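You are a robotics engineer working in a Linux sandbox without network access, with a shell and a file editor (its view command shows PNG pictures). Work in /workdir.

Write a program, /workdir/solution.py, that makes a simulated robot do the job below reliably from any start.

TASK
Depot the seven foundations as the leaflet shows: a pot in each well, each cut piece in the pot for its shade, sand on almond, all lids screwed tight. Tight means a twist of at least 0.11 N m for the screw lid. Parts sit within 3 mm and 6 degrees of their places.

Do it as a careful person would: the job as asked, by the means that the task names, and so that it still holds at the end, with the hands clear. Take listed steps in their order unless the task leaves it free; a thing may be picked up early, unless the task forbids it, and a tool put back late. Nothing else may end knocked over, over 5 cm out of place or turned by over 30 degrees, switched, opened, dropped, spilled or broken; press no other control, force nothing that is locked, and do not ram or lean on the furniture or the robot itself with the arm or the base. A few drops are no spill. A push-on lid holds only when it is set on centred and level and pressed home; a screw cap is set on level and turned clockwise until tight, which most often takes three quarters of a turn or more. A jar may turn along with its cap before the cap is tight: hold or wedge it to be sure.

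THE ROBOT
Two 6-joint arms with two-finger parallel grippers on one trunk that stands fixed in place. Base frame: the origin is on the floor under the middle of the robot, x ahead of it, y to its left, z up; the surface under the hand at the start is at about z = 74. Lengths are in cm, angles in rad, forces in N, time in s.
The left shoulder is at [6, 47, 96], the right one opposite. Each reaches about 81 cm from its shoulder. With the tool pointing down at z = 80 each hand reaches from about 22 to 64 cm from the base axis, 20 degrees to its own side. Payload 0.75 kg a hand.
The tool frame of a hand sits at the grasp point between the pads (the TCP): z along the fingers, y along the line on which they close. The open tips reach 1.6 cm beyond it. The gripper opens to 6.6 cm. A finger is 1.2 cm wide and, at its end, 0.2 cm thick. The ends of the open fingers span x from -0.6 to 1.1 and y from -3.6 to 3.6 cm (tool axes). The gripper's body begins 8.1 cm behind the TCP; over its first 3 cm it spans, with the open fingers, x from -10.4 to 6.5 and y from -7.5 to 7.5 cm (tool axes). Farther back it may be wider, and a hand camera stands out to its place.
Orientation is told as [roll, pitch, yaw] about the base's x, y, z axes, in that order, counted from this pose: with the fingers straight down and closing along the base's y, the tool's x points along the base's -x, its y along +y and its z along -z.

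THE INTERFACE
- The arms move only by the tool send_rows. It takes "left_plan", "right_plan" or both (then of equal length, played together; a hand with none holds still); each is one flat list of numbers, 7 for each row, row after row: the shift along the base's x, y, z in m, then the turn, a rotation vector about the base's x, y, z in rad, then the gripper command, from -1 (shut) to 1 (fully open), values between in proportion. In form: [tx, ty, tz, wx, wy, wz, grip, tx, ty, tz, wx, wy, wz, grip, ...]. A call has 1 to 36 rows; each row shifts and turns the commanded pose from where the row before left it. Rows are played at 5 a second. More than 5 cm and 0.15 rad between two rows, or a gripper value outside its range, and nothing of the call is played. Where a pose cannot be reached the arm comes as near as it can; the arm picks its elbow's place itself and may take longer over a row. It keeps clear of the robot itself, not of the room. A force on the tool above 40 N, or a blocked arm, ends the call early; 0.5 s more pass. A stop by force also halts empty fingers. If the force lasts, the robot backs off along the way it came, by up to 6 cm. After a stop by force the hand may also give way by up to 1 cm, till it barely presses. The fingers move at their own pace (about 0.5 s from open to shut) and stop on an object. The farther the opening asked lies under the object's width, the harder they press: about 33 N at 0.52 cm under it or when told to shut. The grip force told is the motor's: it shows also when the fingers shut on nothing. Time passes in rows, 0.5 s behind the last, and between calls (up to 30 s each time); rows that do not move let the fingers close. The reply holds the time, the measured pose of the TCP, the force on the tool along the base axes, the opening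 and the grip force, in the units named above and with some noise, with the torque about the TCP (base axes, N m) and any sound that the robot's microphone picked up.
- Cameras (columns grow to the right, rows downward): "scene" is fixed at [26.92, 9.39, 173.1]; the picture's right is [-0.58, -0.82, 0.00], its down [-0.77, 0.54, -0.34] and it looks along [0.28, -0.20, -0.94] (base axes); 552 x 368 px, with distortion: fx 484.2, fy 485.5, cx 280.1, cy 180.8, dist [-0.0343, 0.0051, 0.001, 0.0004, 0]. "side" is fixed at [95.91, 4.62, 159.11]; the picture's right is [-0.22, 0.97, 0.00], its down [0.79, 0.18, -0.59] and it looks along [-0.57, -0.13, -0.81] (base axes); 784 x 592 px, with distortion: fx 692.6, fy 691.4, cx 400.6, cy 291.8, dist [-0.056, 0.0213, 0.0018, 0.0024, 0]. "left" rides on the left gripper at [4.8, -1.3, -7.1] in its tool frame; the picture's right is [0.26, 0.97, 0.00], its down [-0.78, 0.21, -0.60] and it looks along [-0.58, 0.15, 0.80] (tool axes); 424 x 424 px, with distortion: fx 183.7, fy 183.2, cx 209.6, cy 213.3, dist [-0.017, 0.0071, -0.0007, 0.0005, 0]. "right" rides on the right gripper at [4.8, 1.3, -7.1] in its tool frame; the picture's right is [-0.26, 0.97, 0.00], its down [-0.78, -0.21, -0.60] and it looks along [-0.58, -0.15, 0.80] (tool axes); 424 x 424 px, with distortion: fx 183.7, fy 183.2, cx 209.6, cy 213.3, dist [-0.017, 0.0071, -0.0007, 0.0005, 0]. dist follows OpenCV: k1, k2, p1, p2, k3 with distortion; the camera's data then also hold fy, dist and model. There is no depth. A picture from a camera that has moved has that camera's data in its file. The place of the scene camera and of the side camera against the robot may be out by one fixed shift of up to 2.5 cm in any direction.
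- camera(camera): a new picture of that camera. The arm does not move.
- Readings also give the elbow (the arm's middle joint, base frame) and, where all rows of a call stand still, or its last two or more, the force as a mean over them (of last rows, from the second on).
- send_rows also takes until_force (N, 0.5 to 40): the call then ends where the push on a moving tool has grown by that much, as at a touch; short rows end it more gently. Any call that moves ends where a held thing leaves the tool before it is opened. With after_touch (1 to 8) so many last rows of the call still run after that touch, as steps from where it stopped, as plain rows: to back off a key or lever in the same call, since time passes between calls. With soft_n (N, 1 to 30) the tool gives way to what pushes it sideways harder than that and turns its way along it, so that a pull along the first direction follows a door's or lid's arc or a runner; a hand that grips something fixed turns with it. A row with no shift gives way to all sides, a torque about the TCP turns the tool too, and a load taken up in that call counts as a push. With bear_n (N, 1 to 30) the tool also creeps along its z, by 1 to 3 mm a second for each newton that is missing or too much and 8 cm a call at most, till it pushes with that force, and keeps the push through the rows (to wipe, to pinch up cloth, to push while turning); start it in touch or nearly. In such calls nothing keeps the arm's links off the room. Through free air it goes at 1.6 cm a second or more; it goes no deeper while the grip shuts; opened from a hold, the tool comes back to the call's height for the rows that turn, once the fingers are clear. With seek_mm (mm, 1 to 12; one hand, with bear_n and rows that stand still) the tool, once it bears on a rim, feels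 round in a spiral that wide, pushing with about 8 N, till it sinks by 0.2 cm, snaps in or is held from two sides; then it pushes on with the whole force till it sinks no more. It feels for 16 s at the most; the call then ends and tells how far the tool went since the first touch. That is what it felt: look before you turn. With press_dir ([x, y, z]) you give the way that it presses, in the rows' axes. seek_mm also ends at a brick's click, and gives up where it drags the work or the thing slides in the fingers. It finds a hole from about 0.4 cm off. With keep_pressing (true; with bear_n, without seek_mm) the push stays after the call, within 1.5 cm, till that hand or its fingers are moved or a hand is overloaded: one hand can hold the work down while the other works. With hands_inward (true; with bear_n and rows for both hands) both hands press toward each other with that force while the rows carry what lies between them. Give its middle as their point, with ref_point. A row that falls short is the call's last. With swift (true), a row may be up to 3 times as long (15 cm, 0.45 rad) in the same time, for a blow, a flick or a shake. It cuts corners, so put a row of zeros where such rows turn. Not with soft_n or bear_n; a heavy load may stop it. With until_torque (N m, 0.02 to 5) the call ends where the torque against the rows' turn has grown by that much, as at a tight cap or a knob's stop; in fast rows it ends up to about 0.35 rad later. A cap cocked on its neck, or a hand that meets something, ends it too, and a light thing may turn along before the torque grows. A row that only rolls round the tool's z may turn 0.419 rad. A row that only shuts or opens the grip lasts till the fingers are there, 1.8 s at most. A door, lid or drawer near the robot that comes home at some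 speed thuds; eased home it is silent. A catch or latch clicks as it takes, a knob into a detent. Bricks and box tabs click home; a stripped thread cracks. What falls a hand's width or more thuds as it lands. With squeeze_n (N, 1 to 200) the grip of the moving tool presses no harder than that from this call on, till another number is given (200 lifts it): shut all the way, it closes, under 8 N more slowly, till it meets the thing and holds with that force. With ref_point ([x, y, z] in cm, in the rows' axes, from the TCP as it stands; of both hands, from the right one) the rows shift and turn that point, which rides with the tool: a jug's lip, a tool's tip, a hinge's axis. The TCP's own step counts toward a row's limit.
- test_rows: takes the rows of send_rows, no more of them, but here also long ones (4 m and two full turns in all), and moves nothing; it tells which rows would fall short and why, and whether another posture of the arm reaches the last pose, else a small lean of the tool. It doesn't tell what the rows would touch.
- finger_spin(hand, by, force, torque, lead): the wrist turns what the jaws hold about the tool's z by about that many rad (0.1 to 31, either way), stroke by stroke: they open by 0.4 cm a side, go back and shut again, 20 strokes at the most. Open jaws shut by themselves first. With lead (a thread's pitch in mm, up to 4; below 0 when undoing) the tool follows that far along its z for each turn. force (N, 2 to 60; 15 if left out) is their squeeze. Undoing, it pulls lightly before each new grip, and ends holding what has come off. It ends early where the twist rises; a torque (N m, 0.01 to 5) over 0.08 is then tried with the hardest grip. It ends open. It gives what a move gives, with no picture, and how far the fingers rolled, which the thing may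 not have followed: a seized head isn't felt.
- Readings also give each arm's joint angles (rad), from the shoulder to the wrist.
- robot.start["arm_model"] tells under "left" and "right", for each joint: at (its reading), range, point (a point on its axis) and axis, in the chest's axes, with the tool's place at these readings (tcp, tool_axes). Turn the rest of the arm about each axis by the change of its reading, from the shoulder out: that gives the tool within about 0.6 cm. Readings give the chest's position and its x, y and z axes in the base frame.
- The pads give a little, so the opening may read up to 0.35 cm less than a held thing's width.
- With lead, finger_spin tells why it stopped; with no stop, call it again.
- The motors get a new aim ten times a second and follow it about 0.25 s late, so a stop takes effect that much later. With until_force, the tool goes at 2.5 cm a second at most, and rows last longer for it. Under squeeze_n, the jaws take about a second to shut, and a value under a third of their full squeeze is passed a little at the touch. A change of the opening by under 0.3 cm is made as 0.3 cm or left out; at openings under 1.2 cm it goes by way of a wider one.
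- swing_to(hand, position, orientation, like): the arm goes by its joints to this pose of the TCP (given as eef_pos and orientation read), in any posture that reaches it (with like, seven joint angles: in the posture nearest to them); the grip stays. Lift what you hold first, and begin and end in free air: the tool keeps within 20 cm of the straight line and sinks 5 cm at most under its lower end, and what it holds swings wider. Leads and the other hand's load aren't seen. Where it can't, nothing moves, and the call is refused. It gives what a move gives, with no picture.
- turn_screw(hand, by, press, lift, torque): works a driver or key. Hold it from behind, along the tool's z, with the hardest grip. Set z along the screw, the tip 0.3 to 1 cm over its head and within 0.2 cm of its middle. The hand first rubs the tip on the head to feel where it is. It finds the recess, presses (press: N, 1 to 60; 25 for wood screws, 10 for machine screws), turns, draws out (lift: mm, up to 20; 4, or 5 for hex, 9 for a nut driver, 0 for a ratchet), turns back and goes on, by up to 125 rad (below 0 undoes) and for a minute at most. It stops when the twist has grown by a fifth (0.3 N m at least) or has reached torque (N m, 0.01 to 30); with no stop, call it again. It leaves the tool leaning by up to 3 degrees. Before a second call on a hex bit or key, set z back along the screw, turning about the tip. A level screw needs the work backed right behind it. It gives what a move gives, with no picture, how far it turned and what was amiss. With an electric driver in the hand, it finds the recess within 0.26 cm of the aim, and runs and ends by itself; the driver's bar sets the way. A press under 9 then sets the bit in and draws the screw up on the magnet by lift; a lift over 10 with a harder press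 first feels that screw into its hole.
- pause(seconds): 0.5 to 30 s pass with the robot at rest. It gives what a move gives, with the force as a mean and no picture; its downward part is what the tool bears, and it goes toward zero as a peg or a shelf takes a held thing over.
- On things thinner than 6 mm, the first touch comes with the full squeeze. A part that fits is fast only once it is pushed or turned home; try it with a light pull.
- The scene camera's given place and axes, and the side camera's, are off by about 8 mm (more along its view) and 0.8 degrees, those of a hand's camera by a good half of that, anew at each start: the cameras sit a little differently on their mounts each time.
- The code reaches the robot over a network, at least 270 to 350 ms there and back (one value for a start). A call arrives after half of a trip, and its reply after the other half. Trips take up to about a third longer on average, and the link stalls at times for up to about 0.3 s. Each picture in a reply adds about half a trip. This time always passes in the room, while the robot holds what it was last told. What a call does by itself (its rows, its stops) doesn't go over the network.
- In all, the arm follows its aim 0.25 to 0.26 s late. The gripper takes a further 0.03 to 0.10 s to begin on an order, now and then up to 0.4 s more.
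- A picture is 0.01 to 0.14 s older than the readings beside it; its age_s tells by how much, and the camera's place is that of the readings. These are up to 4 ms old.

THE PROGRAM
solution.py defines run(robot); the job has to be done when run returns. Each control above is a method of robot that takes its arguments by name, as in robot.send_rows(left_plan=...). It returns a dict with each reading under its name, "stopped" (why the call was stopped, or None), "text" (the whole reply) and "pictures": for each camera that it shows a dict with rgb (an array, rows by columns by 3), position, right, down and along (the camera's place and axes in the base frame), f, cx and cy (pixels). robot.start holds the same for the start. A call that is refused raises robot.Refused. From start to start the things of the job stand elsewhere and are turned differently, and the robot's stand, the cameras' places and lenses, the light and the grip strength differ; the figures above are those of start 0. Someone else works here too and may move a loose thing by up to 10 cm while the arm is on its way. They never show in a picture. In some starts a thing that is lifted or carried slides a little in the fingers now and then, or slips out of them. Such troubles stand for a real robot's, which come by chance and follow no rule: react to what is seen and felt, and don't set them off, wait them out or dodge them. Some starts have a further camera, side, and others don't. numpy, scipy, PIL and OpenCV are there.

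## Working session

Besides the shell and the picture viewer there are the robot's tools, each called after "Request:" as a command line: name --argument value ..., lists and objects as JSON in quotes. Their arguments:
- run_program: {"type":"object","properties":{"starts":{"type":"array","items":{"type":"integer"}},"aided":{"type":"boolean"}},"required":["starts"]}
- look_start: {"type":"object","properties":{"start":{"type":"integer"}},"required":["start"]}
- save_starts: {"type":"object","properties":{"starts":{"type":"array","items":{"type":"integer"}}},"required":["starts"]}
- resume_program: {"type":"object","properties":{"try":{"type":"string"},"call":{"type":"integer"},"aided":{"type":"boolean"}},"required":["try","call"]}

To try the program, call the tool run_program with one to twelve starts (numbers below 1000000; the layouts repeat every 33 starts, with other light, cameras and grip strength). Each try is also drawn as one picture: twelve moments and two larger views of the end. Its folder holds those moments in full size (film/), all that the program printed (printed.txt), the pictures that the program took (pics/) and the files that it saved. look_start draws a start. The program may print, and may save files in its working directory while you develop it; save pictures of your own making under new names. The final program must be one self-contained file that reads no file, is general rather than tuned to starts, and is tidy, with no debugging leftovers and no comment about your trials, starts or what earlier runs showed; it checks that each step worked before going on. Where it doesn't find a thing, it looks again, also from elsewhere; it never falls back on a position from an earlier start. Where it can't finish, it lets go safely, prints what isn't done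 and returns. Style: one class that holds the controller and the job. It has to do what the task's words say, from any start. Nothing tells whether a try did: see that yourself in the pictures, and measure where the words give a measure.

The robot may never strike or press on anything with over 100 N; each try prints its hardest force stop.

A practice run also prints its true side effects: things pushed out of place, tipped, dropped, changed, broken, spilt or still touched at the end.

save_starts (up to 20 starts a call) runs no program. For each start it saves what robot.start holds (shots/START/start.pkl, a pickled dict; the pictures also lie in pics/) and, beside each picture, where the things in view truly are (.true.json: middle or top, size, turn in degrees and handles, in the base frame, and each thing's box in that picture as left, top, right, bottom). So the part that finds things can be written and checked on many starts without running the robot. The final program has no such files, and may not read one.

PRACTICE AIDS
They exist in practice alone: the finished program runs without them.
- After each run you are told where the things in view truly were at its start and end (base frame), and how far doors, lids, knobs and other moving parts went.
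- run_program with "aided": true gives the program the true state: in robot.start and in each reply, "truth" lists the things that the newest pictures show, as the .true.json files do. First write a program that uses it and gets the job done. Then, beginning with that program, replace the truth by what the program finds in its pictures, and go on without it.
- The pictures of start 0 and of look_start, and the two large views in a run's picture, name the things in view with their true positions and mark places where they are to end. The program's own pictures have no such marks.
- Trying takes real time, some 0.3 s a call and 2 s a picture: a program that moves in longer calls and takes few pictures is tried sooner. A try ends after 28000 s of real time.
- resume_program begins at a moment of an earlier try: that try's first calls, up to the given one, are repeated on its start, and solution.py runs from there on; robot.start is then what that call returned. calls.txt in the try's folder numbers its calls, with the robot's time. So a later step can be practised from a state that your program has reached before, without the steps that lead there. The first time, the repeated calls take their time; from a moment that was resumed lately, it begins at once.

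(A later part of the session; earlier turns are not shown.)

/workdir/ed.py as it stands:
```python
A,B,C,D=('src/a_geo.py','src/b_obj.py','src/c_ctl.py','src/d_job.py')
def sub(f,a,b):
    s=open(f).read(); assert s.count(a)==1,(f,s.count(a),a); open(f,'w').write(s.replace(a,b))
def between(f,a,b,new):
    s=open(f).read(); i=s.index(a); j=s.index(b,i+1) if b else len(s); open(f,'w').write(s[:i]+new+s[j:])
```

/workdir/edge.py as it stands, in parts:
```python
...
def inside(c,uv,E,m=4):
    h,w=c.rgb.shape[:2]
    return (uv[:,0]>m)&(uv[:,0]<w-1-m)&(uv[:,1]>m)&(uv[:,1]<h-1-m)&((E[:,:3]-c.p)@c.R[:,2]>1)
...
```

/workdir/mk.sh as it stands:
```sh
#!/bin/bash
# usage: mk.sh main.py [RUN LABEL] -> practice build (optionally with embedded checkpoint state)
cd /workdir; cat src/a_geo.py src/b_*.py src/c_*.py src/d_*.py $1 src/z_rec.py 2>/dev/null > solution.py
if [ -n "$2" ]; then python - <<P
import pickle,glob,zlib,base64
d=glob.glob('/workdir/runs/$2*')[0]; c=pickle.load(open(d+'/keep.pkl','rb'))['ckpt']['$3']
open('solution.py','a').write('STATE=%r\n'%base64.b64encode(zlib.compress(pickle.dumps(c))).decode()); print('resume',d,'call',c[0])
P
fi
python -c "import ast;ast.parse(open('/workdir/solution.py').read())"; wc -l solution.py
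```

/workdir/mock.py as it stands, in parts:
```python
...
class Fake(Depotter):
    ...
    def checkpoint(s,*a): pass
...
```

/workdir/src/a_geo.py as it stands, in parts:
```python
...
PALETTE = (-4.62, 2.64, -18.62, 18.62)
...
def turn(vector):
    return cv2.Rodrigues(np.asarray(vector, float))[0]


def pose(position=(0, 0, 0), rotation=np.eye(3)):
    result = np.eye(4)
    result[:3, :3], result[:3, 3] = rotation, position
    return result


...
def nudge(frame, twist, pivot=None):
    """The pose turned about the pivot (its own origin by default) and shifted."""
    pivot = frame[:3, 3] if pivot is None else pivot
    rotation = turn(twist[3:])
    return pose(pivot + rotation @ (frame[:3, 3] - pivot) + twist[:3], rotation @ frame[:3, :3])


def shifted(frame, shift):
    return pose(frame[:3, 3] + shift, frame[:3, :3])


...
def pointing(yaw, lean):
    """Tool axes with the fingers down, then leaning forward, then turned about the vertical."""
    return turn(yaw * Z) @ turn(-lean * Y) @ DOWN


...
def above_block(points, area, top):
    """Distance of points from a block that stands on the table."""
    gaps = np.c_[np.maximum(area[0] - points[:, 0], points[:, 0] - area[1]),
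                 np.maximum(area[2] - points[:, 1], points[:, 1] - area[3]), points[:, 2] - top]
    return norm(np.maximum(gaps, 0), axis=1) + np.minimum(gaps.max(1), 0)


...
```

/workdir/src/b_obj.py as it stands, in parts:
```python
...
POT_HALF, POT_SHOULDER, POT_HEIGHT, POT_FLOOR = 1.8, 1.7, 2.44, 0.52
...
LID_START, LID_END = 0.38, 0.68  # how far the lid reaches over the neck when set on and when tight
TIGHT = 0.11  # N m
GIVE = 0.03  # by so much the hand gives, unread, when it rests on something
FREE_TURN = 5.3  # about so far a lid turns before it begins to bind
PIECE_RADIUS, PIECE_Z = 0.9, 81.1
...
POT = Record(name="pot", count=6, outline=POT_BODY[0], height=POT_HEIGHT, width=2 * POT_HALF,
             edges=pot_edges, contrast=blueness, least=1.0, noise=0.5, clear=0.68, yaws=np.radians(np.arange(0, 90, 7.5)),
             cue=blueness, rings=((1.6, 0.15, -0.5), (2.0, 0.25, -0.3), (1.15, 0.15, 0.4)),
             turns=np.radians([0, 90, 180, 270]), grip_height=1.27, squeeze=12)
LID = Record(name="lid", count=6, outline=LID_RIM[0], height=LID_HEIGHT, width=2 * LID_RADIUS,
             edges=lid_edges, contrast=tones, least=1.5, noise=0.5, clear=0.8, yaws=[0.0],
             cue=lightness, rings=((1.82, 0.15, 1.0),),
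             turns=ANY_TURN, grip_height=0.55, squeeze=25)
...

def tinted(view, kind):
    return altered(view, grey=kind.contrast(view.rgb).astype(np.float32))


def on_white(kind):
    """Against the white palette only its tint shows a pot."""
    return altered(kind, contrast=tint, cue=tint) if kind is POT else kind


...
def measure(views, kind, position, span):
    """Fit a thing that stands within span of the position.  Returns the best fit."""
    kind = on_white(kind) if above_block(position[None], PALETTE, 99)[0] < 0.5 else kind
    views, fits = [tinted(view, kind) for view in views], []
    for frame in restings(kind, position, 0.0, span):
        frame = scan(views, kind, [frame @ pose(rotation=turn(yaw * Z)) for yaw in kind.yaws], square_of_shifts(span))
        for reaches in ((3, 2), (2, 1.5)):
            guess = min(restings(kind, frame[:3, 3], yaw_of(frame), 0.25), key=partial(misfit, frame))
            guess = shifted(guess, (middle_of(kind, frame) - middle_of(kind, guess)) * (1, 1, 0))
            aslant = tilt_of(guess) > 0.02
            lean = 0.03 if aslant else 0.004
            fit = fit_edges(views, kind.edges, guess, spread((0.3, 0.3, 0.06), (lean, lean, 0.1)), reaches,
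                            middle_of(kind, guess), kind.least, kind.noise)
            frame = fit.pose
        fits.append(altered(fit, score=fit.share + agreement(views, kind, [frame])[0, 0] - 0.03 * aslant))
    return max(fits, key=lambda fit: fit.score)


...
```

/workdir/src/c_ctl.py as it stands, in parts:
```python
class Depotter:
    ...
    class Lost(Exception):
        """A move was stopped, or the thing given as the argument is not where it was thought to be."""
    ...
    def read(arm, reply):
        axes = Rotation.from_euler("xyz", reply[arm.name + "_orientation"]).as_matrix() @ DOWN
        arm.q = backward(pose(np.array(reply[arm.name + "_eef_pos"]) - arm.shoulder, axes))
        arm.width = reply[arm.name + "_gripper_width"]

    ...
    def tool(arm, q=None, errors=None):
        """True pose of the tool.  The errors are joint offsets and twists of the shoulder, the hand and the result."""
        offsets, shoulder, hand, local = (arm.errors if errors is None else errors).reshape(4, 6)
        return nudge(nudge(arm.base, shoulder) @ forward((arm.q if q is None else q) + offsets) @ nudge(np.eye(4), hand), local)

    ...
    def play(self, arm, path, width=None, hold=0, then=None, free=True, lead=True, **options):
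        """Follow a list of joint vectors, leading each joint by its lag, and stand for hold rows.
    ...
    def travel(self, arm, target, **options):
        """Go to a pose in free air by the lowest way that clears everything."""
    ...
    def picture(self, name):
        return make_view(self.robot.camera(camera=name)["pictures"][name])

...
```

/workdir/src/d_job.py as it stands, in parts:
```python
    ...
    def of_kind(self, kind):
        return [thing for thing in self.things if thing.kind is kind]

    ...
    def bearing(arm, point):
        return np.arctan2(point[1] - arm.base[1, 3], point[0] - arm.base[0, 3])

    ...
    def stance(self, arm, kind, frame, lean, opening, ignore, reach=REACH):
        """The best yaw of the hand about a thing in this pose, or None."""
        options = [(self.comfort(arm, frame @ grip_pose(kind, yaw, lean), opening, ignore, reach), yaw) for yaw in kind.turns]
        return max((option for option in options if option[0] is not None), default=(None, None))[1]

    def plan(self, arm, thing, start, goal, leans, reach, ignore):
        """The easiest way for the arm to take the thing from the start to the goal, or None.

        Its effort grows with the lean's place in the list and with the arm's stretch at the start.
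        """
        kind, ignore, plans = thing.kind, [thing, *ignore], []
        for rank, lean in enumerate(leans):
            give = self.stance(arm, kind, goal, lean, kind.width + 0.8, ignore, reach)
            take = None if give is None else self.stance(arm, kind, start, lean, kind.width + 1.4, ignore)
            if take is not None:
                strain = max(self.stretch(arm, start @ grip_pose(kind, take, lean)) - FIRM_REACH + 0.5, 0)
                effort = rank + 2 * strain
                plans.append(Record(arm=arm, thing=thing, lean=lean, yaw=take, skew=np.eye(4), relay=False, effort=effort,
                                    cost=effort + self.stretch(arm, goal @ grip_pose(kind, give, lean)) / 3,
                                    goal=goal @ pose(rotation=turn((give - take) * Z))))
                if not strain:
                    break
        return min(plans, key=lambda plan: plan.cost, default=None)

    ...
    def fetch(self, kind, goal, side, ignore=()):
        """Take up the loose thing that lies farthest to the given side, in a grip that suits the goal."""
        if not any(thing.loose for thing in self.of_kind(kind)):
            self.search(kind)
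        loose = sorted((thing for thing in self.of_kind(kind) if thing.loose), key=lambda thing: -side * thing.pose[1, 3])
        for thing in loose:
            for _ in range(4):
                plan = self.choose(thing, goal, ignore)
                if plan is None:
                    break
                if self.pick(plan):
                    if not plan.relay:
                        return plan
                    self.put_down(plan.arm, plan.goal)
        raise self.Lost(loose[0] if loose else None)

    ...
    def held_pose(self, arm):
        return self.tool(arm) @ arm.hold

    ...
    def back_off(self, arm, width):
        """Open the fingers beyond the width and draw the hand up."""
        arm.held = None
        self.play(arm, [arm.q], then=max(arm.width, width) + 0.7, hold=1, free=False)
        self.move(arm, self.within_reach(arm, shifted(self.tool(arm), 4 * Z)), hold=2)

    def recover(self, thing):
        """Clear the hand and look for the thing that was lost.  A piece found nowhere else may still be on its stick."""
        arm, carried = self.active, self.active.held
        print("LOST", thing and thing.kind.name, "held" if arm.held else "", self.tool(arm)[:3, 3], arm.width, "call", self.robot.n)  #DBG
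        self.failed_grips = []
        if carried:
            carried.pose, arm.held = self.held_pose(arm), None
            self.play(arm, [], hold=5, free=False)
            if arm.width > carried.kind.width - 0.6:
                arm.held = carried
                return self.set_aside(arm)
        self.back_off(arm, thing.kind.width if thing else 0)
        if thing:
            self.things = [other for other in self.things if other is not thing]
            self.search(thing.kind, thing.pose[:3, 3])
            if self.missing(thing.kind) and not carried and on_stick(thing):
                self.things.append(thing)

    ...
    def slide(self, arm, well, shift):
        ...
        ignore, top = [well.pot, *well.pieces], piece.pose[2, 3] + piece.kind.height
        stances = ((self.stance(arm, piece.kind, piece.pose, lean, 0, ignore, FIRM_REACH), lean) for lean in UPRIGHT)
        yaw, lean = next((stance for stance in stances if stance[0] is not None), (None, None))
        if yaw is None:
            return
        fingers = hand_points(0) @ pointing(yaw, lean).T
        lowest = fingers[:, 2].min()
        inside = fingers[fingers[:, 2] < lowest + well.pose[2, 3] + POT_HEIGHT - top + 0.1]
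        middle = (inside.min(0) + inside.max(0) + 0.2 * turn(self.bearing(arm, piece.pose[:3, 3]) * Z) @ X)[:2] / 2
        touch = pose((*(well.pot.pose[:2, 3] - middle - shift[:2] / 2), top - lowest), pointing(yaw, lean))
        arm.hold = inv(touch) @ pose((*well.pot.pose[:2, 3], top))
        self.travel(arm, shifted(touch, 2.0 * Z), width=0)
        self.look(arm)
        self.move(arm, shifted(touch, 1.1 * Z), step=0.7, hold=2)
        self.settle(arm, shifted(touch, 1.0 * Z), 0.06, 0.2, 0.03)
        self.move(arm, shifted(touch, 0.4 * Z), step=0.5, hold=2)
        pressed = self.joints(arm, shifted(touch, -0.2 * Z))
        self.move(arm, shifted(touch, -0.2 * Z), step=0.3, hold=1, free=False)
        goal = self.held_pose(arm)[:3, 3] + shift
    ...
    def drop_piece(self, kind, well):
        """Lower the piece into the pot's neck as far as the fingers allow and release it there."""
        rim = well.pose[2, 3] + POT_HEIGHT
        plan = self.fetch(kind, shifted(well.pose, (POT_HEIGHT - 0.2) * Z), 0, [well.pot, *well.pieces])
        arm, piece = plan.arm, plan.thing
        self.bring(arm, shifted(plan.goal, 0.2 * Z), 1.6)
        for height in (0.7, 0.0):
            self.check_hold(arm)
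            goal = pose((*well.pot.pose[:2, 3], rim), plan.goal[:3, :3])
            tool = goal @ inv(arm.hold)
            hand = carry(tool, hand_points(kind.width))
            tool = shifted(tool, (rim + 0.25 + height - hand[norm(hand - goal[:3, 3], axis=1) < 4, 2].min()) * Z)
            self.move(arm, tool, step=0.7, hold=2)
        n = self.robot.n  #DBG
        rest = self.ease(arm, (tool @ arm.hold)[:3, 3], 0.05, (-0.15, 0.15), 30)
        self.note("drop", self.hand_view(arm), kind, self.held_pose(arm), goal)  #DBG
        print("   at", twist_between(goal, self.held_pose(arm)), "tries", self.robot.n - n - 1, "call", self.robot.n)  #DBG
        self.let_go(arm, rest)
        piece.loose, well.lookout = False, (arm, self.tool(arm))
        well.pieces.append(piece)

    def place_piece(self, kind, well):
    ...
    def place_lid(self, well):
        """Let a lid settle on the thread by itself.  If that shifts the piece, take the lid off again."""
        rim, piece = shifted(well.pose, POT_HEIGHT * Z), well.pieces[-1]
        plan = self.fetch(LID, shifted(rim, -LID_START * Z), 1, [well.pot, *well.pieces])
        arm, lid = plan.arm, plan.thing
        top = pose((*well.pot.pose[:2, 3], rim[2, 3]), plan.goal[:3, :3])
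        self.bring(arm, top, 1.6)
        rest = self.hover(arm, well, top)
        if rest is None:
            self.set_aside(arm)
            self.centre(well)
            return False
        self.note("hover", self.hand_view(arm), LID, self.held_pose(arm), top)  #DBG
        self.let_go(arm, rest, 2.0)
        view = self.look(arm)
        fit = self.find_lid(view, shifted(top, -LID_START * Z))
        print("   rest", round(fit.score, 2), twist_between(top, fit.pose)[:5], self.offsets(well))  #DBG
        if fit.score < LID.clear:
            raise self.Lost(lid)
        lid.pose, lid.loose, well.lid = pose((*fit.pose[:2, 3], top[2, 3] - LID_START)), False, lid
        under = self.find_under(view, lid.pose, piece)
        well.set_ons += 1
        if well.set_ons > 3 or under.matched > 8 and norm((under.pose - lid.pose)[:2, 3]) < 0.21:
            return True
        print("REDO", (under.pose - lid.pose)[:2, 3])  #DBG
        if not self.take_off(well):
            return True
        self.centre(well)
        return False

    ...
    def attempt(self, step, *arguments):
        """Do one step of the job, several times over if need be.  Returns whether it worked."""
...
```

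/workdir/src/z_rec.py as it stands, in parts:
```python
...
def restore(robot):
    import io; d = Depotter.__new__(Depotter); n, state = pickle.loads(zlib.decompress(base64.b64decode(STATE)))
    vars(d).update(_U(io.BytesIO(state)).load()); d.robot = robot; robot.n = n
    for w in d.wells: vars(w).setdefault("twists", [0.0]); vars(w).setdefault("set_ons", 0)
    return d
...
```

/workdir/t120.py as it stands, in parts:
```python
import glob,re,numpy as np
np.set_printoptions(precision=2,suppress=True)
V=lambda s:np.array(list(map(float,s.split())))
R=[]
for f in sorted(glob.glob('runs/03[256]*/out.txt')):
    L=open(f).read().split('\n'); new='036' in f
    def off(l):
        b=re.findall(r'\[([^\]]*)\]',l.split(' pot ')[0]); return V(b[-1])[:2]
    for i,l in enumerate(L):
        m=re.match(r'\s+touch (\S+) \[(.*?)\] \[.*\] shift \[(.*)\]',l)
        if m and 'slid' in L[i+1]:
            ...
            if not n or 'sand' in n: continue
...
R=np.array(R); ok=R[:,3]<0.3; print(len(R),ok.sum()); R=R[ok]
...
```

```bash
cd /workdir; grep -v "^   \(hold\|let go\|grip\)" runs/038*/out.txt | cut -c1-150 | head -90
```

```text
pick pot right 0 [-17.6  -3.   74. ] call 35
   sight 1.45 [-0.01 -0.03  0.01] 237
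=== DROP 0 [ -0.09 -15.72  78.85] 43
    truly [([0.0, -15.7, 76.4], 0)]
LOST pot held [  0.21 -15.68  81.96] 3.52 call 46
search pot right [ -0.03 -15.67  78.94]
   neck cocoa -0.37 1 [-0.01 -0.  ]
   neck chestnut 0.31 18 [-0.01 -0.04]
   neck amber 0.35 34 [-0.01 -0.03]
   neck toffee 0.32 57 [-0.01  0.06]
   neck honey 0.07 44 [-0.04  0.03]
   neck almond 1.3 121 [0.04 0.03]
=== RESULT True 57
pick pot right 0 [-14.7   4.7  74.9] call 57
   sight 1.54 [ 0.03  0.01 -0.03] 13
=== DROP 1 [-1.09 -6.47 78.88] 64
    truly [([-1.1, -6.5, 77.1], 0), ([0.0, -15.7, 76.4], 0)]
LOST pot held [-0.88 -6.36 81.66] 3.56 call 67
search pot right [-1.09 -6.51 78.86]
   neck cocoa 0.21 18 [-0.    0.02]
   neck chestnut 0.46 54 [ 0.01 -0.03]
   neck amber 0.33 47 [0.03 0.03]
   neck toffee 0.0 35 [ 0.01 -0.04]
   neck honey 0.17 44 [0.   0.07]
found pot [-1.1 -6.5 76. ] 0 2.27
pick pot right 0 [-1.1 -6.5 76. ] call 78
   sight 1.16 [-0.05 -0.07  0.02] 212
   inserted [ 0.06  0.06  0.03  0.   -0.   -0.  ]
   neck honey 1.34 58 [0.06 0.04]
=== RESULT True 95
relay [-12.3   4.5  74.8] 39.0 0.0
pick pot left 0 [-10.7  15.4  74.8] call 95
   sight 1.72 [ 0.01 -0.01 -0.08] 252
pick pot right 0 [-12.3   4.3  74.8] call 108
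   sight 1.68 [-0.05  0.07 -0.02] 219
=== DROP 2 [ 0.29 -3.66 78.89] 119
    truly [([0.0, -9.4, 76.4], 0), ([0.0, -3.1, 76.4], 0)]
LOST pot held [ 0.48 -3.65 81.8 ] 4.36 call 122
search pot right [ 0.23 -3.65 78.93]
   neck cocoa 0.44 38 [ 0.   -0.04]
   neck chestnut 0.27 41 [ 0.07 -0.  ]
   neck amber 0.15 49 [0.02 0.03]
   neck toffee 1.29 126 [0.02 0.07]
=== RESULT True 133
relay [-10.5   9.   74.8] 27.0 0.0
pick pot left 0 [ 3.7 34.5 74. ] call 133
   sight 1.48 [ 0.07  0.04 -0.05] 5
pick pot right 15 [-10.6   9.1  74.8] call 146
   sight 1.62 [-0.04  0.08 -0.02] 174
=== DROP 3 [ 1.95  2.98 79.36] 154
    truly [([0.0, -3.1, 76.4], 0), ([1.9, 2.8, 77.1], 0)]
LOST pot held [ 1.54  2.54 81.56] 3.16 call 157
search pot right [ 1.52  2.62 78.62]
   neck cocoa 0.49 46 [0.04 0.03]
   neck chestnut 0.22 47 [-0.01  0.02]
   neck amber 0.2 52 [-0.04  0.07]
found pot [ 1.9  2.8 75.9] 0 2.42
pick pot right 21 [ 1.9  2.8 75.9] call 166
   sight 1.32 [-0.02 -0.01  0.  ] 238
   inserted [ 0.02  0.01  0.02  0.01  0.   -0.  ]
   neck amber 0.84 47 [0.03 0.01]
=== RESULT True 184
pick pot left 9 [10.6 35.3 74. ] call 184
   sight 1.49 [ 0.07  0.02 -0.06] 7
=== DROP 4 [-0.68  6.3  77.72] 196
    truly [([-0.4, 7.3, 77.1], 0), ([0.0, 3.1, 76.4], 0)]
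LOST pot held [-0.42  5.91 83.42] 2.48 call 199
search pot left [-0.35  5.98 80.3 ]
   neck cocoa 0.1 42 [ 0.02 -0.05]
   neck chestnut 0.08 34 [-0.06 -0.  ]
found pot [-0.3  7.4 76. ] 0 2.69
pick pot left 18 [-0.3  7.4 76. ] call 210
   sight 1.15 [-0.02  0.04 -0.02] 233
   inserted [-0.05 -0.06  0.13 -0.   -0.   -0.  ]
   neck chestnut 1.31 56 [ 0.05 -0.02]
=== RESULT True 227
pick pot left 0 [-5.  36.9 74.1] call 227
   sight 1.51 [ 0.03  0.02 -0.12] 4
=== DROP 5 [-2.49 16.2  78.87] 235
    truly [([0.0, 9.4, 76.4], 0), ([-3.5, 16.5, 77.1], 0)]
LOST pot held [-2.14 16.2  82.01] 3.56 call 238
search pot left [-2.35 16.21 79.13]
   neck cocoa -0.05 36 [-0.02  0.01]
found pot [-3.4 16.5 75.9] 0 2.47
pick pot left 0 [-3.4 16.5 75.9] call 249
   sight 1.27 [ 0.02  0.01 -0.  ] 133
   inserted [ 0.04 -0.01 -0.    0.   -0.    0.01]
   neck cocoa 1.42 67 [ 0.04 -0.04]
=== RESULT True 267
```

```bash
cd /workdir; python - <<'E'
from ed import *
sub(D,'''        """Take up the loose thing that lies farthest to the given side, in a grip that suits the goal."""
''','''        """Take up a loose thing in a grip that suits the goal: one that lies on the palette, or the farthest to the given side."""
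''')
sub(D,'''        loose = sorted((thing for thing in self.of_kind(kind) if thing.loose), key=lambda thing: -side * thing.pose[1, 3])
''','''        loose = sorted((thing for thing in self.of_kind(kind) if thing.loose),
                       key=lambda thing: (not over_palette(thing.pose[:3, 3]), -side * thing.pose[1, 3]))
''')
sub(B,"    kind = on_white(kind) if above_block(position[None], PALETTE, 99)[0] < 0.5 else kind\n","    kind = on_white(kind) if over_palette(position) else kind\n")
sub(B,"def tinted(view, kind):",'''def over_palette(point):
    return above_block(point[None], PALETTE, 999)[0] < 0.5


def tinted(view, kind):''')
sub(D,'''    def recover(self, thing):''','''    def note_placed(self, arm, thing, well):
        """Note a piece as lying in the well's pot or a lid as sitting on it.  The next look at it checks that."""
        thing.loose = False
        if thing.kind is LID:
            well.lid, thing.pose = thing, shifted(well.pot.pose, (POT_HEIGHT - LID_START) * Z)
        else:
            well.lookout = arm, self.tool(arm)
            well.pieces.append(thing)

    def recover(self, thing):''')
sub(D,'''        self.back_off(arm, thing.kind.width if thing else 0)
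        if thing:
''','''        self.back_off(arm, thing.kind.width if thing else 0)
        for well in self.wells:
            if carried and carried.kind is not POT and well.pot and not well.lid and norm((carried.pose - well.pose)[:2, 3]) < 1:
                return self.note_placed(arm, carried, well)
        if thing:
''')
sub(D,'''        piece.loose, well.lookout = False, (arm, self.tool(arm))
        well.pieces.append(piece)
''','''        self.note_placed(arm, piece, well)
''')
sub(D,'''        lid.pose, lid.loose, well.lid = pose((*fit.pose[:2, 3], top[2, 3] - LID_START)), False, lid
''','''        self.note_placed(arm, lid, well)
        lid.pose[:2, 3] = fit.pose[:2, 3]
''')
E
cat > e26.py <<'E'


TAIL = 1
SPOTS = {'cocoa': (5.2, 0, 81), 'chestnut': (1.5, 3.0, 80.3), 'amber': (7.9, -1.0, 83), 'toffee': (0.1, 0, 79.4), 'honey': (3.0, 1.0, 80.3), 'sand': (0.1, 0.1, 79.4),
         16: (-3.6, 2.5, 80.5), 9: (0.05, 0, 79.2), 3: (-1.0, -3.1, 80.5), -3: (-5.2, 0, 80.5)}
def main(robot, keep):
    d = restore(robot)
    for a in d.arms: d.read(a, robot.start)
    plain = d.bring
    def drop(arm, goal, height):
        key = round(goal[1, 3]) if arm.held.kind is LID else arm.held.kind.name.split()[0]
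        if key not in SPOTS or abs(goal[0, 3]) > 1: return plain(arm, goal, height)
        x, y, z = SPOTS.pop(key)
        d.travel(arm, nudge(goal, np.array([x, y, z - goal[2, 3], 0, 0, 0])) @ inv(arm.hold))
        print('=== DROP', key, d.held_pose(arm)[:3, 3], robot.n); P = d.held_pose(arm)[:3, 3]
        held, arm.held = arm.held, None
        d.play(arm, [arm.q], width=held.kind.width + 1, hold=5, free=False); d.play(arm, [arm.q], width=0, hold=4, free=False); arm.held = held
        d.picture(arm.name); org = np.round((arm.shoulder - arm.base[:3, 3] - (3, -0.5, 0)) / 5) * 5 + (3, -0.5, 0)
        print('    truly', [((np.array(t['centre']) - org).round(1).tolist(), t['tilt']) for t in robot.truth if held.kind.name in t['name'] and norm((np.array(t['centre']) - org - P)[:2]) < 9])
        raise d.Lost(held)
    d.bring = drop
    for well in d.wells:
        for kind in well.due: print('=== RESULT', d.attempt(d.place_piece, kind, well), robot.n)
    d.checkpoint('pieces')
    for well in d.wells[:4]:
        if len(well.pieces) == len(well.due): print('=== RESULT', d.attempt(lambda: bool(well.lid or d.place_lid(well))), robot.n)
E
./mk.sh e26.py 035_start155 pots
```

```text
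resume /workdir/runs/035_start155 call 175
1918 solution.py
```

Request:
resume_program --try "035_start155" --call 175 --aided true

```text
start 155: the program ran to its end; ended at 1543 s after 497 calls; force stops 0; side effects: none; picture: runs/039_start155/film.png
truly, at the start (base frame, cm): square pot middle [58.6, 29.8, 75.2], turned -105.0 degrees; square pot middle [43.0, 31.4, 75.2], turned 23.0 degrees; square pot middle [33.3, -0.8, 76.0], turned -94.0 degrees; square pot middle [37.3, 9.9, 76.0], turned 12.0 degrees; square pot middle [51.7, 29.0, 75.2], turned 178.0 degrees; square pot middle [30.4, -8.6, 75.2], turned -55.0 degrees; cut cocoa piece middle [57.6, 9.5, 81.6], turned -90.0 degrees; cut chestnut piece middle [57.6, 4.5, 81.5], turned -90.0 degrees; cut amber piece middle [57.6, -0.5, 81.5], turned -90.0 degrees; cut toffee piece middle [57.6, -5.5, 81.5], turned -90.0 degrees; cut honey piece middle [57.6, -10.5, 81.5], turned -90.0 degrees; cut almond piece middle [57.6, -15.5, 81.5], turned -90.0 degrees; cut sand piece middle [57.6, -20.5, 81.5], turned -90.0 degrees; screw lid middle [59.9, -33.8, 75.1], turned 164.0 degrees; screw lid middle [50.0, -29.8, 75.3], turned -90.0 degrees; screw lid middle [43.2, -29.8, 75.3], turned -90.0 degrees
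truly, at the end (base frame, cm): square pot middle [47.9, 3.9, 76.4], turned -180.0 degrees; square pot middle [47.9, 10.2, 76.4], turned 0.0 degrees; square pot middle [48.0, -14.9, 76.4], turned -179.0 degrees; square pot middle [47.9, -8.6, 76.4], turned 0.0 degrees; square pot middle [47.9, -2.4, 76.4], turned -180.0 degrees; square pot middle [48.0, -21.2, 76.4], turned -90.0 degrees; cut cocoa piece middle [47.9, 10.1, 76.2], turned -110.0 degrees; cut chestnut piece middle [49.4, 6.8, 76.4], turned -70.0 degrees; cut amber piece middle [47.9, -2.3, 76.2], turned -20.0 degrees; cut toffee piece middle [47.9, -8.5, 76.2], turned -62.0 degrees; cut honey piece middle [48.0, -14.9, 76.2], turned -31.0 degrees; cut almond piece middle [48.1, -21.2, 76.2], turned 171.0 degrees; cut sand piece middle [47.8, -21.1, 77.1], turned 151.0 degrees; screw lid middle [59.9, -33.8, 75.1], turned 164.0 degrees; screw lid middle [50.0, -29.8, 75.3], turned -90.0 degrees; screw lid middle [43.2, -29.8, 75.3], turned -90.0 degrees
```

```bash
cd /workdir; grep -v "^   \(hold\|let go\|grip\|under\|feel\|at\|   slid\|   touch\)" runs/039*/out.txt | cut -c1-150 | head -110
```

```text
pick cocoa piece left -28 [ 9.6 15.  81.1] call 175
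   sight 1.48 [-0.01 -0.   -0.04] 166
=== DROP cocoa [ 5.1 15.6 80.9] 181
    truly [([5.0, 15.6, 75.3], 0)]
LOST cocoa piece held [ 4.45 16.29 83.05] 0.0 call 184
search cocoa piece left [ 5.01 15.61 80.86]
found cocoa piece [ 5.1 15.5 74.8] 0 3.32
pick cocoa piece left -28 [ 5.1 15.5 74.8] call 196
   sight 1.27 [-0.04 -0.04 -0.04] 116
   piece cocoa piece 3 [2.29, 1.99, 2.03, 2.14] [0.96] [-0.05 -0.09] pot [ 0.03 -0.02] TRUE 0,-1
=== RESULT True 221
pick chestnut piece left -31 [ 9.6 10.  81.1] call 221
   sight 1.46 [ 0.01 -0.01 -0.04] 193
=== DROP chestnut [ 1.47 12.33 80.37] 231
    truly [([1.4, 12.3, 76.4], 0)]
LOST chestnut piece held [ 0.68 12.92 82.24] 0.12 call 234
search chestnut piece left [ 1.59 12.4  80.32]
found chestnut piece [ 1.6 12.3 76. ] 0 3.33
pick chestnut piece left -28 [ 1.6 12.3 76. ] call 246
   sight 1.73 [-0.04  0.03 -0.02] 129
   replan
pick chestnut piece left -28 [ 1.5 12.3 76. ] call 249
   sight 1.65 [ 0.02  0.01 -0.01] 146
   replan
pick chestnut piece left -28 [ 1.5 12.3 76. ] call 251
   sight 1.71 [ 0.01 -0.04 -0.  ] 165
   replan
pick chestnut piece left -28 [ 1.5 12.3 76. ] call 253
   sight 1.51 [0.01 0.01 0.01] 162
   replan
LOST chestnut piece  [ 1.21 13.15 80.3 ] 4.72 call 255
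search chestnut piece left [ 1.56 12.31 75.97]
found chestnut piece [ 1.5 12.3 76. ] 0 3.29
pick chestnut piece left -28 [ 1.5 12.3 76. ] call 265
   sight 1.71 [ 0.    0.05 -0.03] 144
   replan
pick chestnut piece left -28 [ 1.6 12.3 76. ] call 268
   sight 1.68 [0.   0.   0.01] 151
   replan
pick chestnut piece left -28 [ 1.6 12.3 76. ] call 270
   sight 1.73 [ 0.01 -0.    0.  ] 149
   replan
pick chestnut piece left -28 [ 1.6 12.3 76. ] call 272
   sight 1.76 [-0.02  0.01 -0.01] 149
   replan
LOST chestnut piece  [ 1.19 13.08 80.45] 4.72 call 274
search chestnut piece left [ 1.54 12.36 75.97]
found chestnut piece [ 1.6 12.3 76. ] 0 3.35
pick chestnut piece left -28 [ 1.6 12.3 76. ] call 284
   sight 1.71 [-0.    0.04 -0.02] 159
   replan
pick chestnut piece left -28 [ 1.6 12.3 76. ] call 287
   sight 1.75 [-0.02 -0.02 -0.  ] 133
   replan
pick chestnut piece left -28 [ 1.5 12.3 76. ] call 289
   sight 1.6 [0.   0.01 0.01] 138
   replan
pick chestnut piece left -28 [ 1.5 12.3 76. ] call 291
   sight 1.66 [ 0.02 -0.01 -0.01] 166
   replan
LOST chestnut piece  [ 1.19 13.   80.44] 4.72 call 293
search chestnut piece left [ 1.55 12.32 75.96]
found chestnut piece [ 1.6 12.3 76. ] 0 3.43
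pick chestnut piece left -28 [ 1.6 12.3 76. ] call 303
   sight 1.67 [-0.01  0.05 -0.02] 160
   replan
pick chestnut piece left -28 [ 1.5 12.3 76. ] call 306
   sight 1.62 [-0.02 -0.05 -0.  ] 133
   replan
pick chestnut piece left -28 [ 1.5 12.3 76. ] call 308
   sight 1.64 [-0.01  0.03  0.  ] 150
   replan
pick chestnut piece left -28 [ 1.5 12.3 76. ] call 310
   sight 1.71 [-0.    0.   -0.01] 125
   replan
LOST chestnut piece  [ 1.21 13.17 80.32] 4.8 call 312
search chestnut piece left [ 1.52 12.33 75.96]
found chestnut piece [ 1.6 12.3 76. ] 0 3.35
pick chestnut piece left -28 [ 1.6 12.3 76. ] call 322
   sight 1.7 [ 0.01 -0.01 -0.03] 148
   replan
pick chestnut piece left -28 [ 1.6 12.3 76. ] call 325
   sight 1.75 [-0.02  0.    0.01] 160
   replan
pick chestnut piece left -28 [ 1.5 12.3 76. ] call 327
   sight 1.73 [ 0.    0.03 -0.  ] 156
   replan
pick chestnut piece left -28 [ 1.5 12.3 76. ] call 329
   sight 1.68 [-0.02  0.01  0.01] 148
   replan
LOST chestnut piece  [ 1.18 13.09 80.44] 4.8 call 331
search chestnut piece left [ 1.53 12.32 75.97]
found chestnut piece [ 1.6 12.3 76. ] 0 3.41
pick chestnut piece left -28 [ 1.6 12.3 76. ] call 341
   sight 1.67 [-0.04  0.04 -0.04] 127
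   replan
pick chestnut piece left -28 [ 1.5 12.3 76. ] call 344
   sight 1.76 [ 0.01 -0.04  0.01] 139
   replan
pick chestnut piece left -28 [ 1.5 12.3 76. ] call 346
   sight 1.67 [ 0.02  0.01 -0.  ] 160
   replan
pick chestnut piece left -28 [ 1.6 12.3 76. ] call 348
   sight 1.71 [-0.03 -0.01  0.01] 135
   replan
=== RESULT False 350
LOST chestnut piece  [ 1.21 13.04 80.46] 4.52 call 350
search chestnut piece left [ 1.52 12.3  75.97]
found chestnut piece [ 1.6 12.3 76. ] 0 3.34
pick amber piece right -40 [ 9.6  5.  81.1] call 360
```

```bash
cd /workdir; grep -v "^   \(hold\|let go\|grip\|under\|feel\|at\|   slid\|   touch\|sight\)" runs/039*/out.txt | awk '/pick amber/{f=1} f' | cut -c1-150 | head -80
```

```text
pick amber piece right -40 [ 9.6  5.  81.1] call 360
=== DROP amber [ 7.93  2.   83.14] 369
    truly [([7.8, 2.1, 77.3], 0)]
LOST amber piece held [ 7.4   1.08 85.03] 0.0 call 372
search amber piece right [ 7.93  1.99 83.13]
found amber piece [ 7.9  2.  76.9] 0 3.33
pick amber piece right -49 [ 7.9  2.  76.9] call 382
   piece amber piece 3 [2.06, 1.8, 1.91, 1.76] [0.83] [0.08 0.14] pot [-0.01  0.02] TRUE 1,1
   piece amber piece 3 [2.11, 1.9, 2.01, 1.89] [0.86] [0.08 0.14] pot [ 0.02 -0.  ] TRUE 1,1
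   piece amber piece 3 [2.08, 2.02, 1.97, 2.01] [0.85] [0.15 0.18] pot [-0.02 -0.06] TRUE 1,2
   piece amber piece 3 [2.16, 1.9, 1.97, 2.0] [0.91] [0.07 0.07] pot [-0.03 -0.07] TRUE 0,1
=== RESULT True 468
pick toffee piece right -31 [ 9.6  0.  81.1] call 468
=== DROP toffee [ 0.16 -3.34 79.32] 477
    truly [([0.1, -3.3, 76.2], 0)]
LOST toffee piece held [-0.37 -3.99 81.42] 0.08 call 480
   piece toffee piece 3 [2.07, 1.87, 1.86, 1.94] [0.89] [ 0.13 -0.18] pot [0.04 0.02] TRUE 1,-2
   piece toffee piece 3 [1.81, 1.62, 1.72, 1.76] [0.69] [0.22 0.06] pot [-0.06  0.06] TRUE 1,1
   piece toffee piece 3 [1.97, 1.81, 1.61, 1.8] [0.77] [0.16 0.06] pot [-0.06  0.02] TRUE 2,1
   piece toffee piece 3 [2.02, 1.65, 1.92, 1.75] [0.82] [0.05 0.05] pot [-0.05  0.04] TRUE 1,1
=== RESULT True 551
pick honey piece right -28 [ 9.6 -5.  81.1] call 551
=== DROP honey [ 2.99 -8.47 80.09] 563
    truly [([5.2, -8.5, 75.3], 180)]
LOST honey piece held [ 2.31 -8.87 82.25] 0.0 call 566
search honey piece right [ 3.08 -8.44 80.14]
found honey piece [ 5.3 -8.5 74.8] 0 3.45
pick honey piece right -28 [ 5.3 -8.5 74.8] call 578
   piece honey piece 3 [1.97, 1.9, 1.95, 1.81] [0.79] [0.07 0.06] pot [ 0.04 -0.02] TRUE 1,0t180
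=== RESULT True 607
pick almond piece right -28 [  9.6 -10.   81.1] call 607
   piece almond piece 3 [2.13, 1.95, 1.93, 1.93] [0.8] [-0.08  0.  ] pot [0.05 0.02] TRUE -1,0
=== RESULT True 629
pick sand piece right -28 [  9.6 -15.   81.1] call 629
=== DROP sand [ -0.05 -15.71  79.08] 642
    truly [([-0.4, -15.6, 77.1], 0)]
LOST sand piece held [ -0.13 -14.95  81.15] 0.16 call 645
   piece sand piece 3 [1.88, 2.06, 1.38, 1.54] [0.6, 0.96] [-0.38  0.14] pot [0.05 0.03] TRUE -1,0/-4,1
   piece sand piece 3 [2.01, 1.98, 1.8, 1.78] [0.36, 0.83] [-0.18  0.1 ] pot [0.06 0.01] TRUE 1,0/-2,1
=== RESULT True 672
Traceback (most recent call last):
  File "solution.py", line 1913, in run
    try: main(rec, KEEP)
         ~~~~^^^^^^^^^^^
  File "solution.py", line 1861, in main
    d.checkpoint('pieces')
    ~~~~~~~~~~~~^^^^^^^^^^
  File "solution.py", line 1889, in _checkpoint
    import io; f = io.BytesIO(); _P(f).dump({k: v for k, v in vars(self).items() if k != 'robot'})
                                 ~~~~~~~~~~^^^^^^^^^^^^^^^^^^^^^^^^^^^^^^^^^^^^^^^^^^^^^^^^^^^^^^^
AttributeError: Can't get local object 'main.<locals>.drop'
```

```bash
cd /workdir; python - <<'E'
from ed import *
sub(D,"""        kind, ignore, plans = thing.kind, [thing, *ignore], []
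""","""        kind, plans = thing.kind, []
""")
sub(D,"""lean, kind.width + 0.8, ignore, reach)
            take = None if give is None else self.stance(arm, kind, start, lean, kind.width + 1.4, ignore)""","""lean, kind.width + 0.8, [thing, *ignore], reach)
            take = None if give is None else self.stance(arm, kind, start, lean, kind.width + 1.4, [thing])""")
E
grep "^   piece\|touch\|slid" runs/039*/out.txt | cut -c1-130 | sed -n 2,22p
```

```text
   piece amber piece 3 [2.06, 1.8, 1.91, 1.76] [0.83] [0.08 0.14] pot [-0.01  0.02] TRUE 1,1
      touch 18 [0.06 0.03 0.1 ] [-2.1, -3.2, 6.4] shift [-0.08 -0.14 -0.  ]
      slid 4 [ 0.03  0.03 -0.05] [-3.3, -4.0, 8.2] call 417
   piece amber piece 3 [2.11, 1.9, 2.01, 1.89] [0.86] [0.08 0.14] pot [ 0.02 -0.  ] TRUE 1,1
      touch 18 [0.03 0.16 0.1 ] [-2.8, -3.1, 5.5] shift [-0.08 -0.14 -0.  ]
      slid 4 [-0.01 -0.01  0.01] [-0.8, -0.7, 7.3] call 441
   piece amber piece 3 [2.08, 2.02, 1.97, 2.01] [0.85] [0.15 0.18] pot [-0.02 -0.06] TRUE 1,2
      touch 18 [ 0.1  -0.03  0.11] [-3.0, -3.1, 6.2] shift [-0.15 -0.18 -0.  ]
      slid 4 [-0.   -0.04  0.  ] [3.3, 3.3, 7.4] call 460
   piece amber piece 3 [2.16, 1.9, 1.97, 2.0] [0.91] [0.07 0.07] pot [-0.03 -0.07] TRUE 0,1
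   piece toffee piece 3 [2.07, 1.87, 1.86, 1.94] [0.89] [ 0.13 -0.18] pot [0.04 0.02] TRUE 1,-2
      touch 6 [ 0.06 -0.    0.08] [-7.1, -6.4, 3.8] shift [-0.13  0.18 -0.  ]
      slid 6 [0.01 0.01 0.02] [1.6, -1.6, 5.4] call 501
   piece toffee piece 3 [1.81, 1.62, 1.72, 1.76] [0.69] [0.22 0.06] pot [-0.06  0.06] TRUE 1,1
      touch 6 [0.07 0.03 0.08] [-2.2, -1.3, 6.0] shift [-0.22 -0.06 -0.  ]
      slid 6 [-0.01  0.05  0.  ] [-2.0, -2.2, 8.0] call 524
   piece toffee piece 3 [1.97, 1.81, 1.61, 1.8] [0.77] [0.16 0.06] pot [-0.06  0.02] TRUE 2,1
      touch 6 [0.11 0.08 0.08] [-7.8, -7.7, 5.7] shift [-0.16 -0.06 -0.  ]
      slid 4 [-0.04  0.04 -0.01] [0.9, -1.9, 6.8] call 543
   piece toffee piece 3 [2.02, 1.65, 1.92, 1.75] [0.82] [0.05 0.05] pot [-0.05  0.04] TRUE 1,1
   piece honey piece 3 [1.97, 1.9, 1.95, 1.81] [0.79] [0.07 0.06] pot [ 0.04 -0.02] TRUE 1,0t180
```

```bash
cd /workdir; cat >> t120.py <<'E'
for name,sel in (('neg',R[:,0]<-1),('zero',abs(R[:,0])<1),('pos',R[:,0]>1)):
    S=R[sel]; res=S[:,6:8]-S[:,4:6]; u=S[:,4:6]/np.linalg.norm(S[:,4:6],axis=1,keepdims=True)
    print(name,len(S),'res mean',res.mean(0),'sd',res.std(0),'along',(res*u).sum(1).mean().round(2),'touch',S[:,1:3].mean(0),'size',np.linalg.norm(S[:,4:6],axis=1).mean().round(2))
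E
sed -i 's/03\[256\]/03[2569]/' t120.py; python t120.py
```

```text
64 58
press, slide gains [0.28 0.8 ] rms 0.085 rms slide only 0.096
mean touch [0.09 0.05 0.12] [0.06 0.08 0.04]
neg 18 res mean [0.02 0.01] sd [0.08 0.11] along -0.04 touch [0.08 0.05] size 0.23
zero 27 res mean [0.05 0.01] sd [0.08 0.07] along -0.01 touch [0.11 0.04] size 0.18
pos 13 res mean [0.05 0.09] sd [0.1  0.08] along -0.11 touch [0.07 0.06] size 0.2
```

```bash
cd /workdir; python - <<'E'
from ed import *
sub(D,"""        middle = (inside.min(0) + inside.max(0) + 0.2 * turn(self.bearing(arm, piece.pose[:3, 3]) * Z) @ X)[:2] / 2
        touch = pose((*(well.pot.pose[:2, 3] - middle - shift[:2] / 2), top - lowest), pointing(yaw, lean))
""","""        skid = turn(self.bearing(arm, piece.pose[:3, 3]) * Z) @ (SKID * X)
        start = well.pot.pose[:3, 3] - (inside.min(0) + inside.max(0) + shift) / 2 - skid
        touch, shift = pose((*start[:2], top - lowest), pointing(yaw, lean)), shift - skid
""")
sub(B,"""FREE_TURN =""","""SKID = 0.08  # by so much the fingertips move outward as they come to rest on something
FREE_TURN =""")
s=open('e26.py').read()
s=s.replace("SPOTS = {'cocoa': (5.2, 0, 81), 'chestnut': (1.5, 3.0, 80.3), 'amber': (7.9, -1.0, 83), 'toffee': (0.1, 0, 79.4), 'honey': (3.0, 1.0, 80.3), 'sand': (0.1, 0.1, 79.4),","SPOTS = {")
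s=s[:s.index("    for well in d.wells:\n")]+"""    for well in d.wells[:4]:
        print('=== RESULT', d.attempt(lambda: bool(well.lid or d.place_lid(well))), robot.n)
    print('=== TIGHT', d.attempt(d.close_pot, d.wells[1]))
"""
open('e27.py','w').write(s)
E
./mk.sh e27.py 035_start155 pieces
```

```text
resume /workdir/runs/035_start155 call 460
1918 solution.py
```

Request:
resume_program --try "035_start155" --call 460 --aided true

```text
start 155: the program ran to its end; ended at 6719 s after 4189 calls; force stops 0; side effects: none; picture: runs/040_start155/film.png
truly, at the start (base frame, cm): square pot middle [58.6, 29.8, 75.2], turned -105.0 degrees; square pot middle [43.0, 31.4, 75.2], turned 23.0 degrees; square pot middle [33.3, -0.8, 76.0], turned -94.0 degrees; square pot middle [37.3, 9.9, 76.0], turned 12.0 degrees; square pot middle [51.7, 29.0, 75.2], turned 178.0 degrees; square pot middle [30.4, -8.6, 75.2], turned -55.0 degrees; cut cocoa piece middle [57.6, 9.5, 81.6], turned -90.0 degrees; cut chestnut piece middle [57.6, 4.5, 81.5], turned -90.0 degrees; cut amber piece middle [57.6, -0.5, 81.5], turned -90.0 degrees; cut toffee piece middle [57.6, -5.5, 81.5], turned -90.0 degrees; cut honey piece middle [57.6, -10.5, 81.5], turned -90.0 degrees; cut almond piece middle [57.6, -15.5, 81.5], turned -90.0 degrees; cut sand piece middle [57.6, -20.5, 81.5], turned -90.0 degrees; screw lid middle [59.9, -33.8, 75.1], turned 164.0 degrees; screw lid middle [50.0, -29.8, 75.3], turned -90.0 degrees; screw lid middle [43.2, -29.8, 75.3], turned -90.0 degrees
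truly, at the end (base frame, cm): square pot middle [47.8, 4.1, 76.4], turned 180.0 degrees; square pot middle [47.8, 10.4, 76.4], turned 0.0 degrees; square pot middle [47.8, -14.8, 76.4], turned -180.0 degrees; square pot middle [47.9, -8.5, 76.4], turned -1.0 degrees; square pot middle [47.9, -2.2, 76.4], turned 180.0 degrees; square pot middle [48.0, -21.1, 76.4], turned -90.0 degrees; cut cocoa piece middle [47.8, 10.5, 76.2], turned -89.0 degrees; cut chestnut piece middle [47.8, 4.2, 76.2], turned -63.0 degrees; cut amber piece middle [48.0, -2.1, 76.2], turned -59.0 degrees; cut toffee piece middle [47.9, -8.5, 76.2], turned -60.0 degrees; cut honey piece middle [47.8, -14.8, 76.2], turned 169.0 degrees; cut almond piece middle [47.9, -21.2, 76.2], turned 170.0 degrees; cut sand piece middle [47.9, -21.2, 77.1], turned 150.0 degrees; screw lid middle [38.5, -8.5, 75.3], turned -105.0 degrees; screw lid middle [47.9, -8.5, 77.8], turned 114.0 degrees; screw lid middle [47.9, -2.2, 77.8], turned 142.0 degrees
```

```bash
cd /workdir; grep -v "^   \(hold\|let go\|grip\|under\|feel\|at\|   slid\|   touch\|   [0-9]\|   release\)" runs/040*/out.txt | cut -c1-150 | head -70
```

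```text
relay [-8.7  0.  74.8] -28.0 0.0
pick lid right 0 [-16.3  -9.8  74.7] call 460
   sight 1.35 [ 0.04  0.07 -0.13] 133
pick lid left -28 [-8.7 -0.  74.8] call 473
   sight 1.25 [-0.05 -0.05  0.08] 73
=== DROP 16 [-3.51 18.25 80.6 ] 484
    truly []
LOST lid held [-4.13 18.79 82.62] 0.0 call 487
search lid left [-3.6  18.14 80.64]
found lid [-3.5 23.  74.7] 0 2.56
pick lid left -28 [-3.5 23.  74.7] call 499
   sight 1.17 [-0.03 -0.1   0.12] 82
   hover [-0.18 -0.01 -0.   -0.    0.02  0.01] tries 140 call 657
   hover [ 0.07  0.13  0.    0.03 -0.02 -0.02] tries 140 call 807
   piece cocoa piece 3 [2.3, 2.12, 2.11, 2.16] [0.99] [0.01 0.07] pot [0.03 0.06] TRUE 0,1
pick lid left -28 [-8.7 15.  74.8] call 821
   sight 1.1 [-0.06 -0.01 -0.01] 68
   hover [ 0.   -0.02  0.01  0.01 -0.01 -0.02] tries 140 call 978
   hover [-0.02 -0.04 -0.04  0.   -0.   -0.01] tries 140 call 1128
   piece cocoa piece 3 [2.3, 2.2, 2.02, 2.03] [0.96] [0.01 0.07] pot [-0.03  0.02] TRUE 0,1
pick lid left -28 [-8.7 16.5 74.8] call 1142
   sight 1.18 [ 0.05 -0.35 -0.02] 76
   hover [ 0.07 -0.   -0.03  0.    0.01 -0.  ] tries 140 call 1297
   hover [ 0.07 -0.06 -0.05  0.    0.01 -0.  ] tries 140 call 1447
   piece cocoa piece 3 [2.28, 2.1, 2.09, 2.13] [0.96] [0.01 0.07] pot [ 0.01 -0.02] TRUE 0,1
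pick lid left -28 [-8.8 16.5 74.8] call 1461
   sight 1.04 [ 0.1  -0.21 -0.04] 68
   hover [ 0.11  0.08 -0.01  0.02 -0.01 -0.02] tries 140 call 1618
   hover [ 0.03  0.13 -0.05  0.01  0.01 -0.  ] tries 140 call 1768
   piece cocoa piece 3 [2.26, 2.11, 1.97, 2.1] [0.96] [0.01 0.07] pot [0.04 0.06] TRUE 0,1
pick lid left -28 [-8.7 14.9 74.8] call 1782
   sight 1.02 [-0.14  0.05 -0.02] 74
   hover [ 0.04  0.03 -0.04  0.01  0.01 -0.01] tries 140 call 1938
   hover [-0.15 -0.11  0.09 -0.01  0.03  0.02] tries 140 call 2088
   piece cocoa piece 3 [2.23, 2.09, 1.98, 2.11] [0.93] [0.01 0.07] pot [-0.02  0.02] TRUE 0,1
pick lid left -28 [-8.6 16.3 74.8] call 2102
   sight 1.14 [ 0.01 -0.31 -0.02] 64
   hover [ 0.1  -0.03 -0.03  0.01  0.01 -0.01] tries 140 call 2261
   hover [ 0.04  0.07 -0.02  0.01  0.01 -0.01] tries 140 call 2411
   piece cocoa piece 3 [2.29, 2.17, 2.04, 2.15] [0.95] [0.01 0.07] pot [-0.02  0.08] TRUE 0,1
=== RESULT False 2425
pick lid left -28 [-8.8 16.5 74.8] call 2425
   sight 1.14 [ 0.28 -0.02  0.01] 74
=== DROP 9 [ 0.    9.36 79.22] 2433
    truly []
LOST lid held [-0.63  9.84 81.28] 0.0 call 2436
=== RESULT True 2439
pick lid right -28 [  2.1 -24.2  74.8] call 2439
   sight 1.44 [ 0.01 -0.15  0.03] 48
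=== DROP 3 [-0.98  0.19 80.81] 2447
    truly [([-1.1, 0.1, 77.8], 12)]
LOST lid held [-1.43 -0.67 82.83] 0.0 call 2450
search lid right [-1.04  0.03 80.73]
search lid right [-14.   -8.   74.8]
search lid right [ -8.  -30.   74.8]
search lid right [ 14.  -32.   74.8]
search lid right [  2.  -11.   74.8]
search lid left [-14.    8.   74.8]
search lid left [-8.  30.  74.8]
search lid left [14.  32.  74.8]
search lid left [ 2.  11.  74.8]
pick lid right -28 [ -4.8 -24.3  74.9] call 2523
   sight 1.29 [-0.03 -0.08 -0.06] 59
   piece amber piece 3 [2.04, 1.93, 1.78, 1.85] [0.92] [ 0.03 -0.14] pot [-0.01 -0.02] TRUE 0,-1
   piece amber piece 3 [2.03, 1.93, 1.78, 1.9] [0.85] [-0.14 -0.16] pot [-0.04 -0.03] TRUE -1,-2
   piece amber piece 3 [2.12, 1.95, 1.89, 1.95] [0.88] [-0.14 -0.17] pot [0.04 0.05] TRUE -2,-1
   piece amber piece 3 [2.06, 1.95, 1.82, 1.87] [0.92] [ 0.03 -0.07] pot [-0.02  0.04] TRUE 1,0
pick lid right -28 [-8.6  2.9 74.8] call 2611
   sight 1.29 [0.01 0.06 0.03] 75
   hover [-0.04  0.05  0.04 -0.    0.   -0.  ] tries 140 call 2771
```

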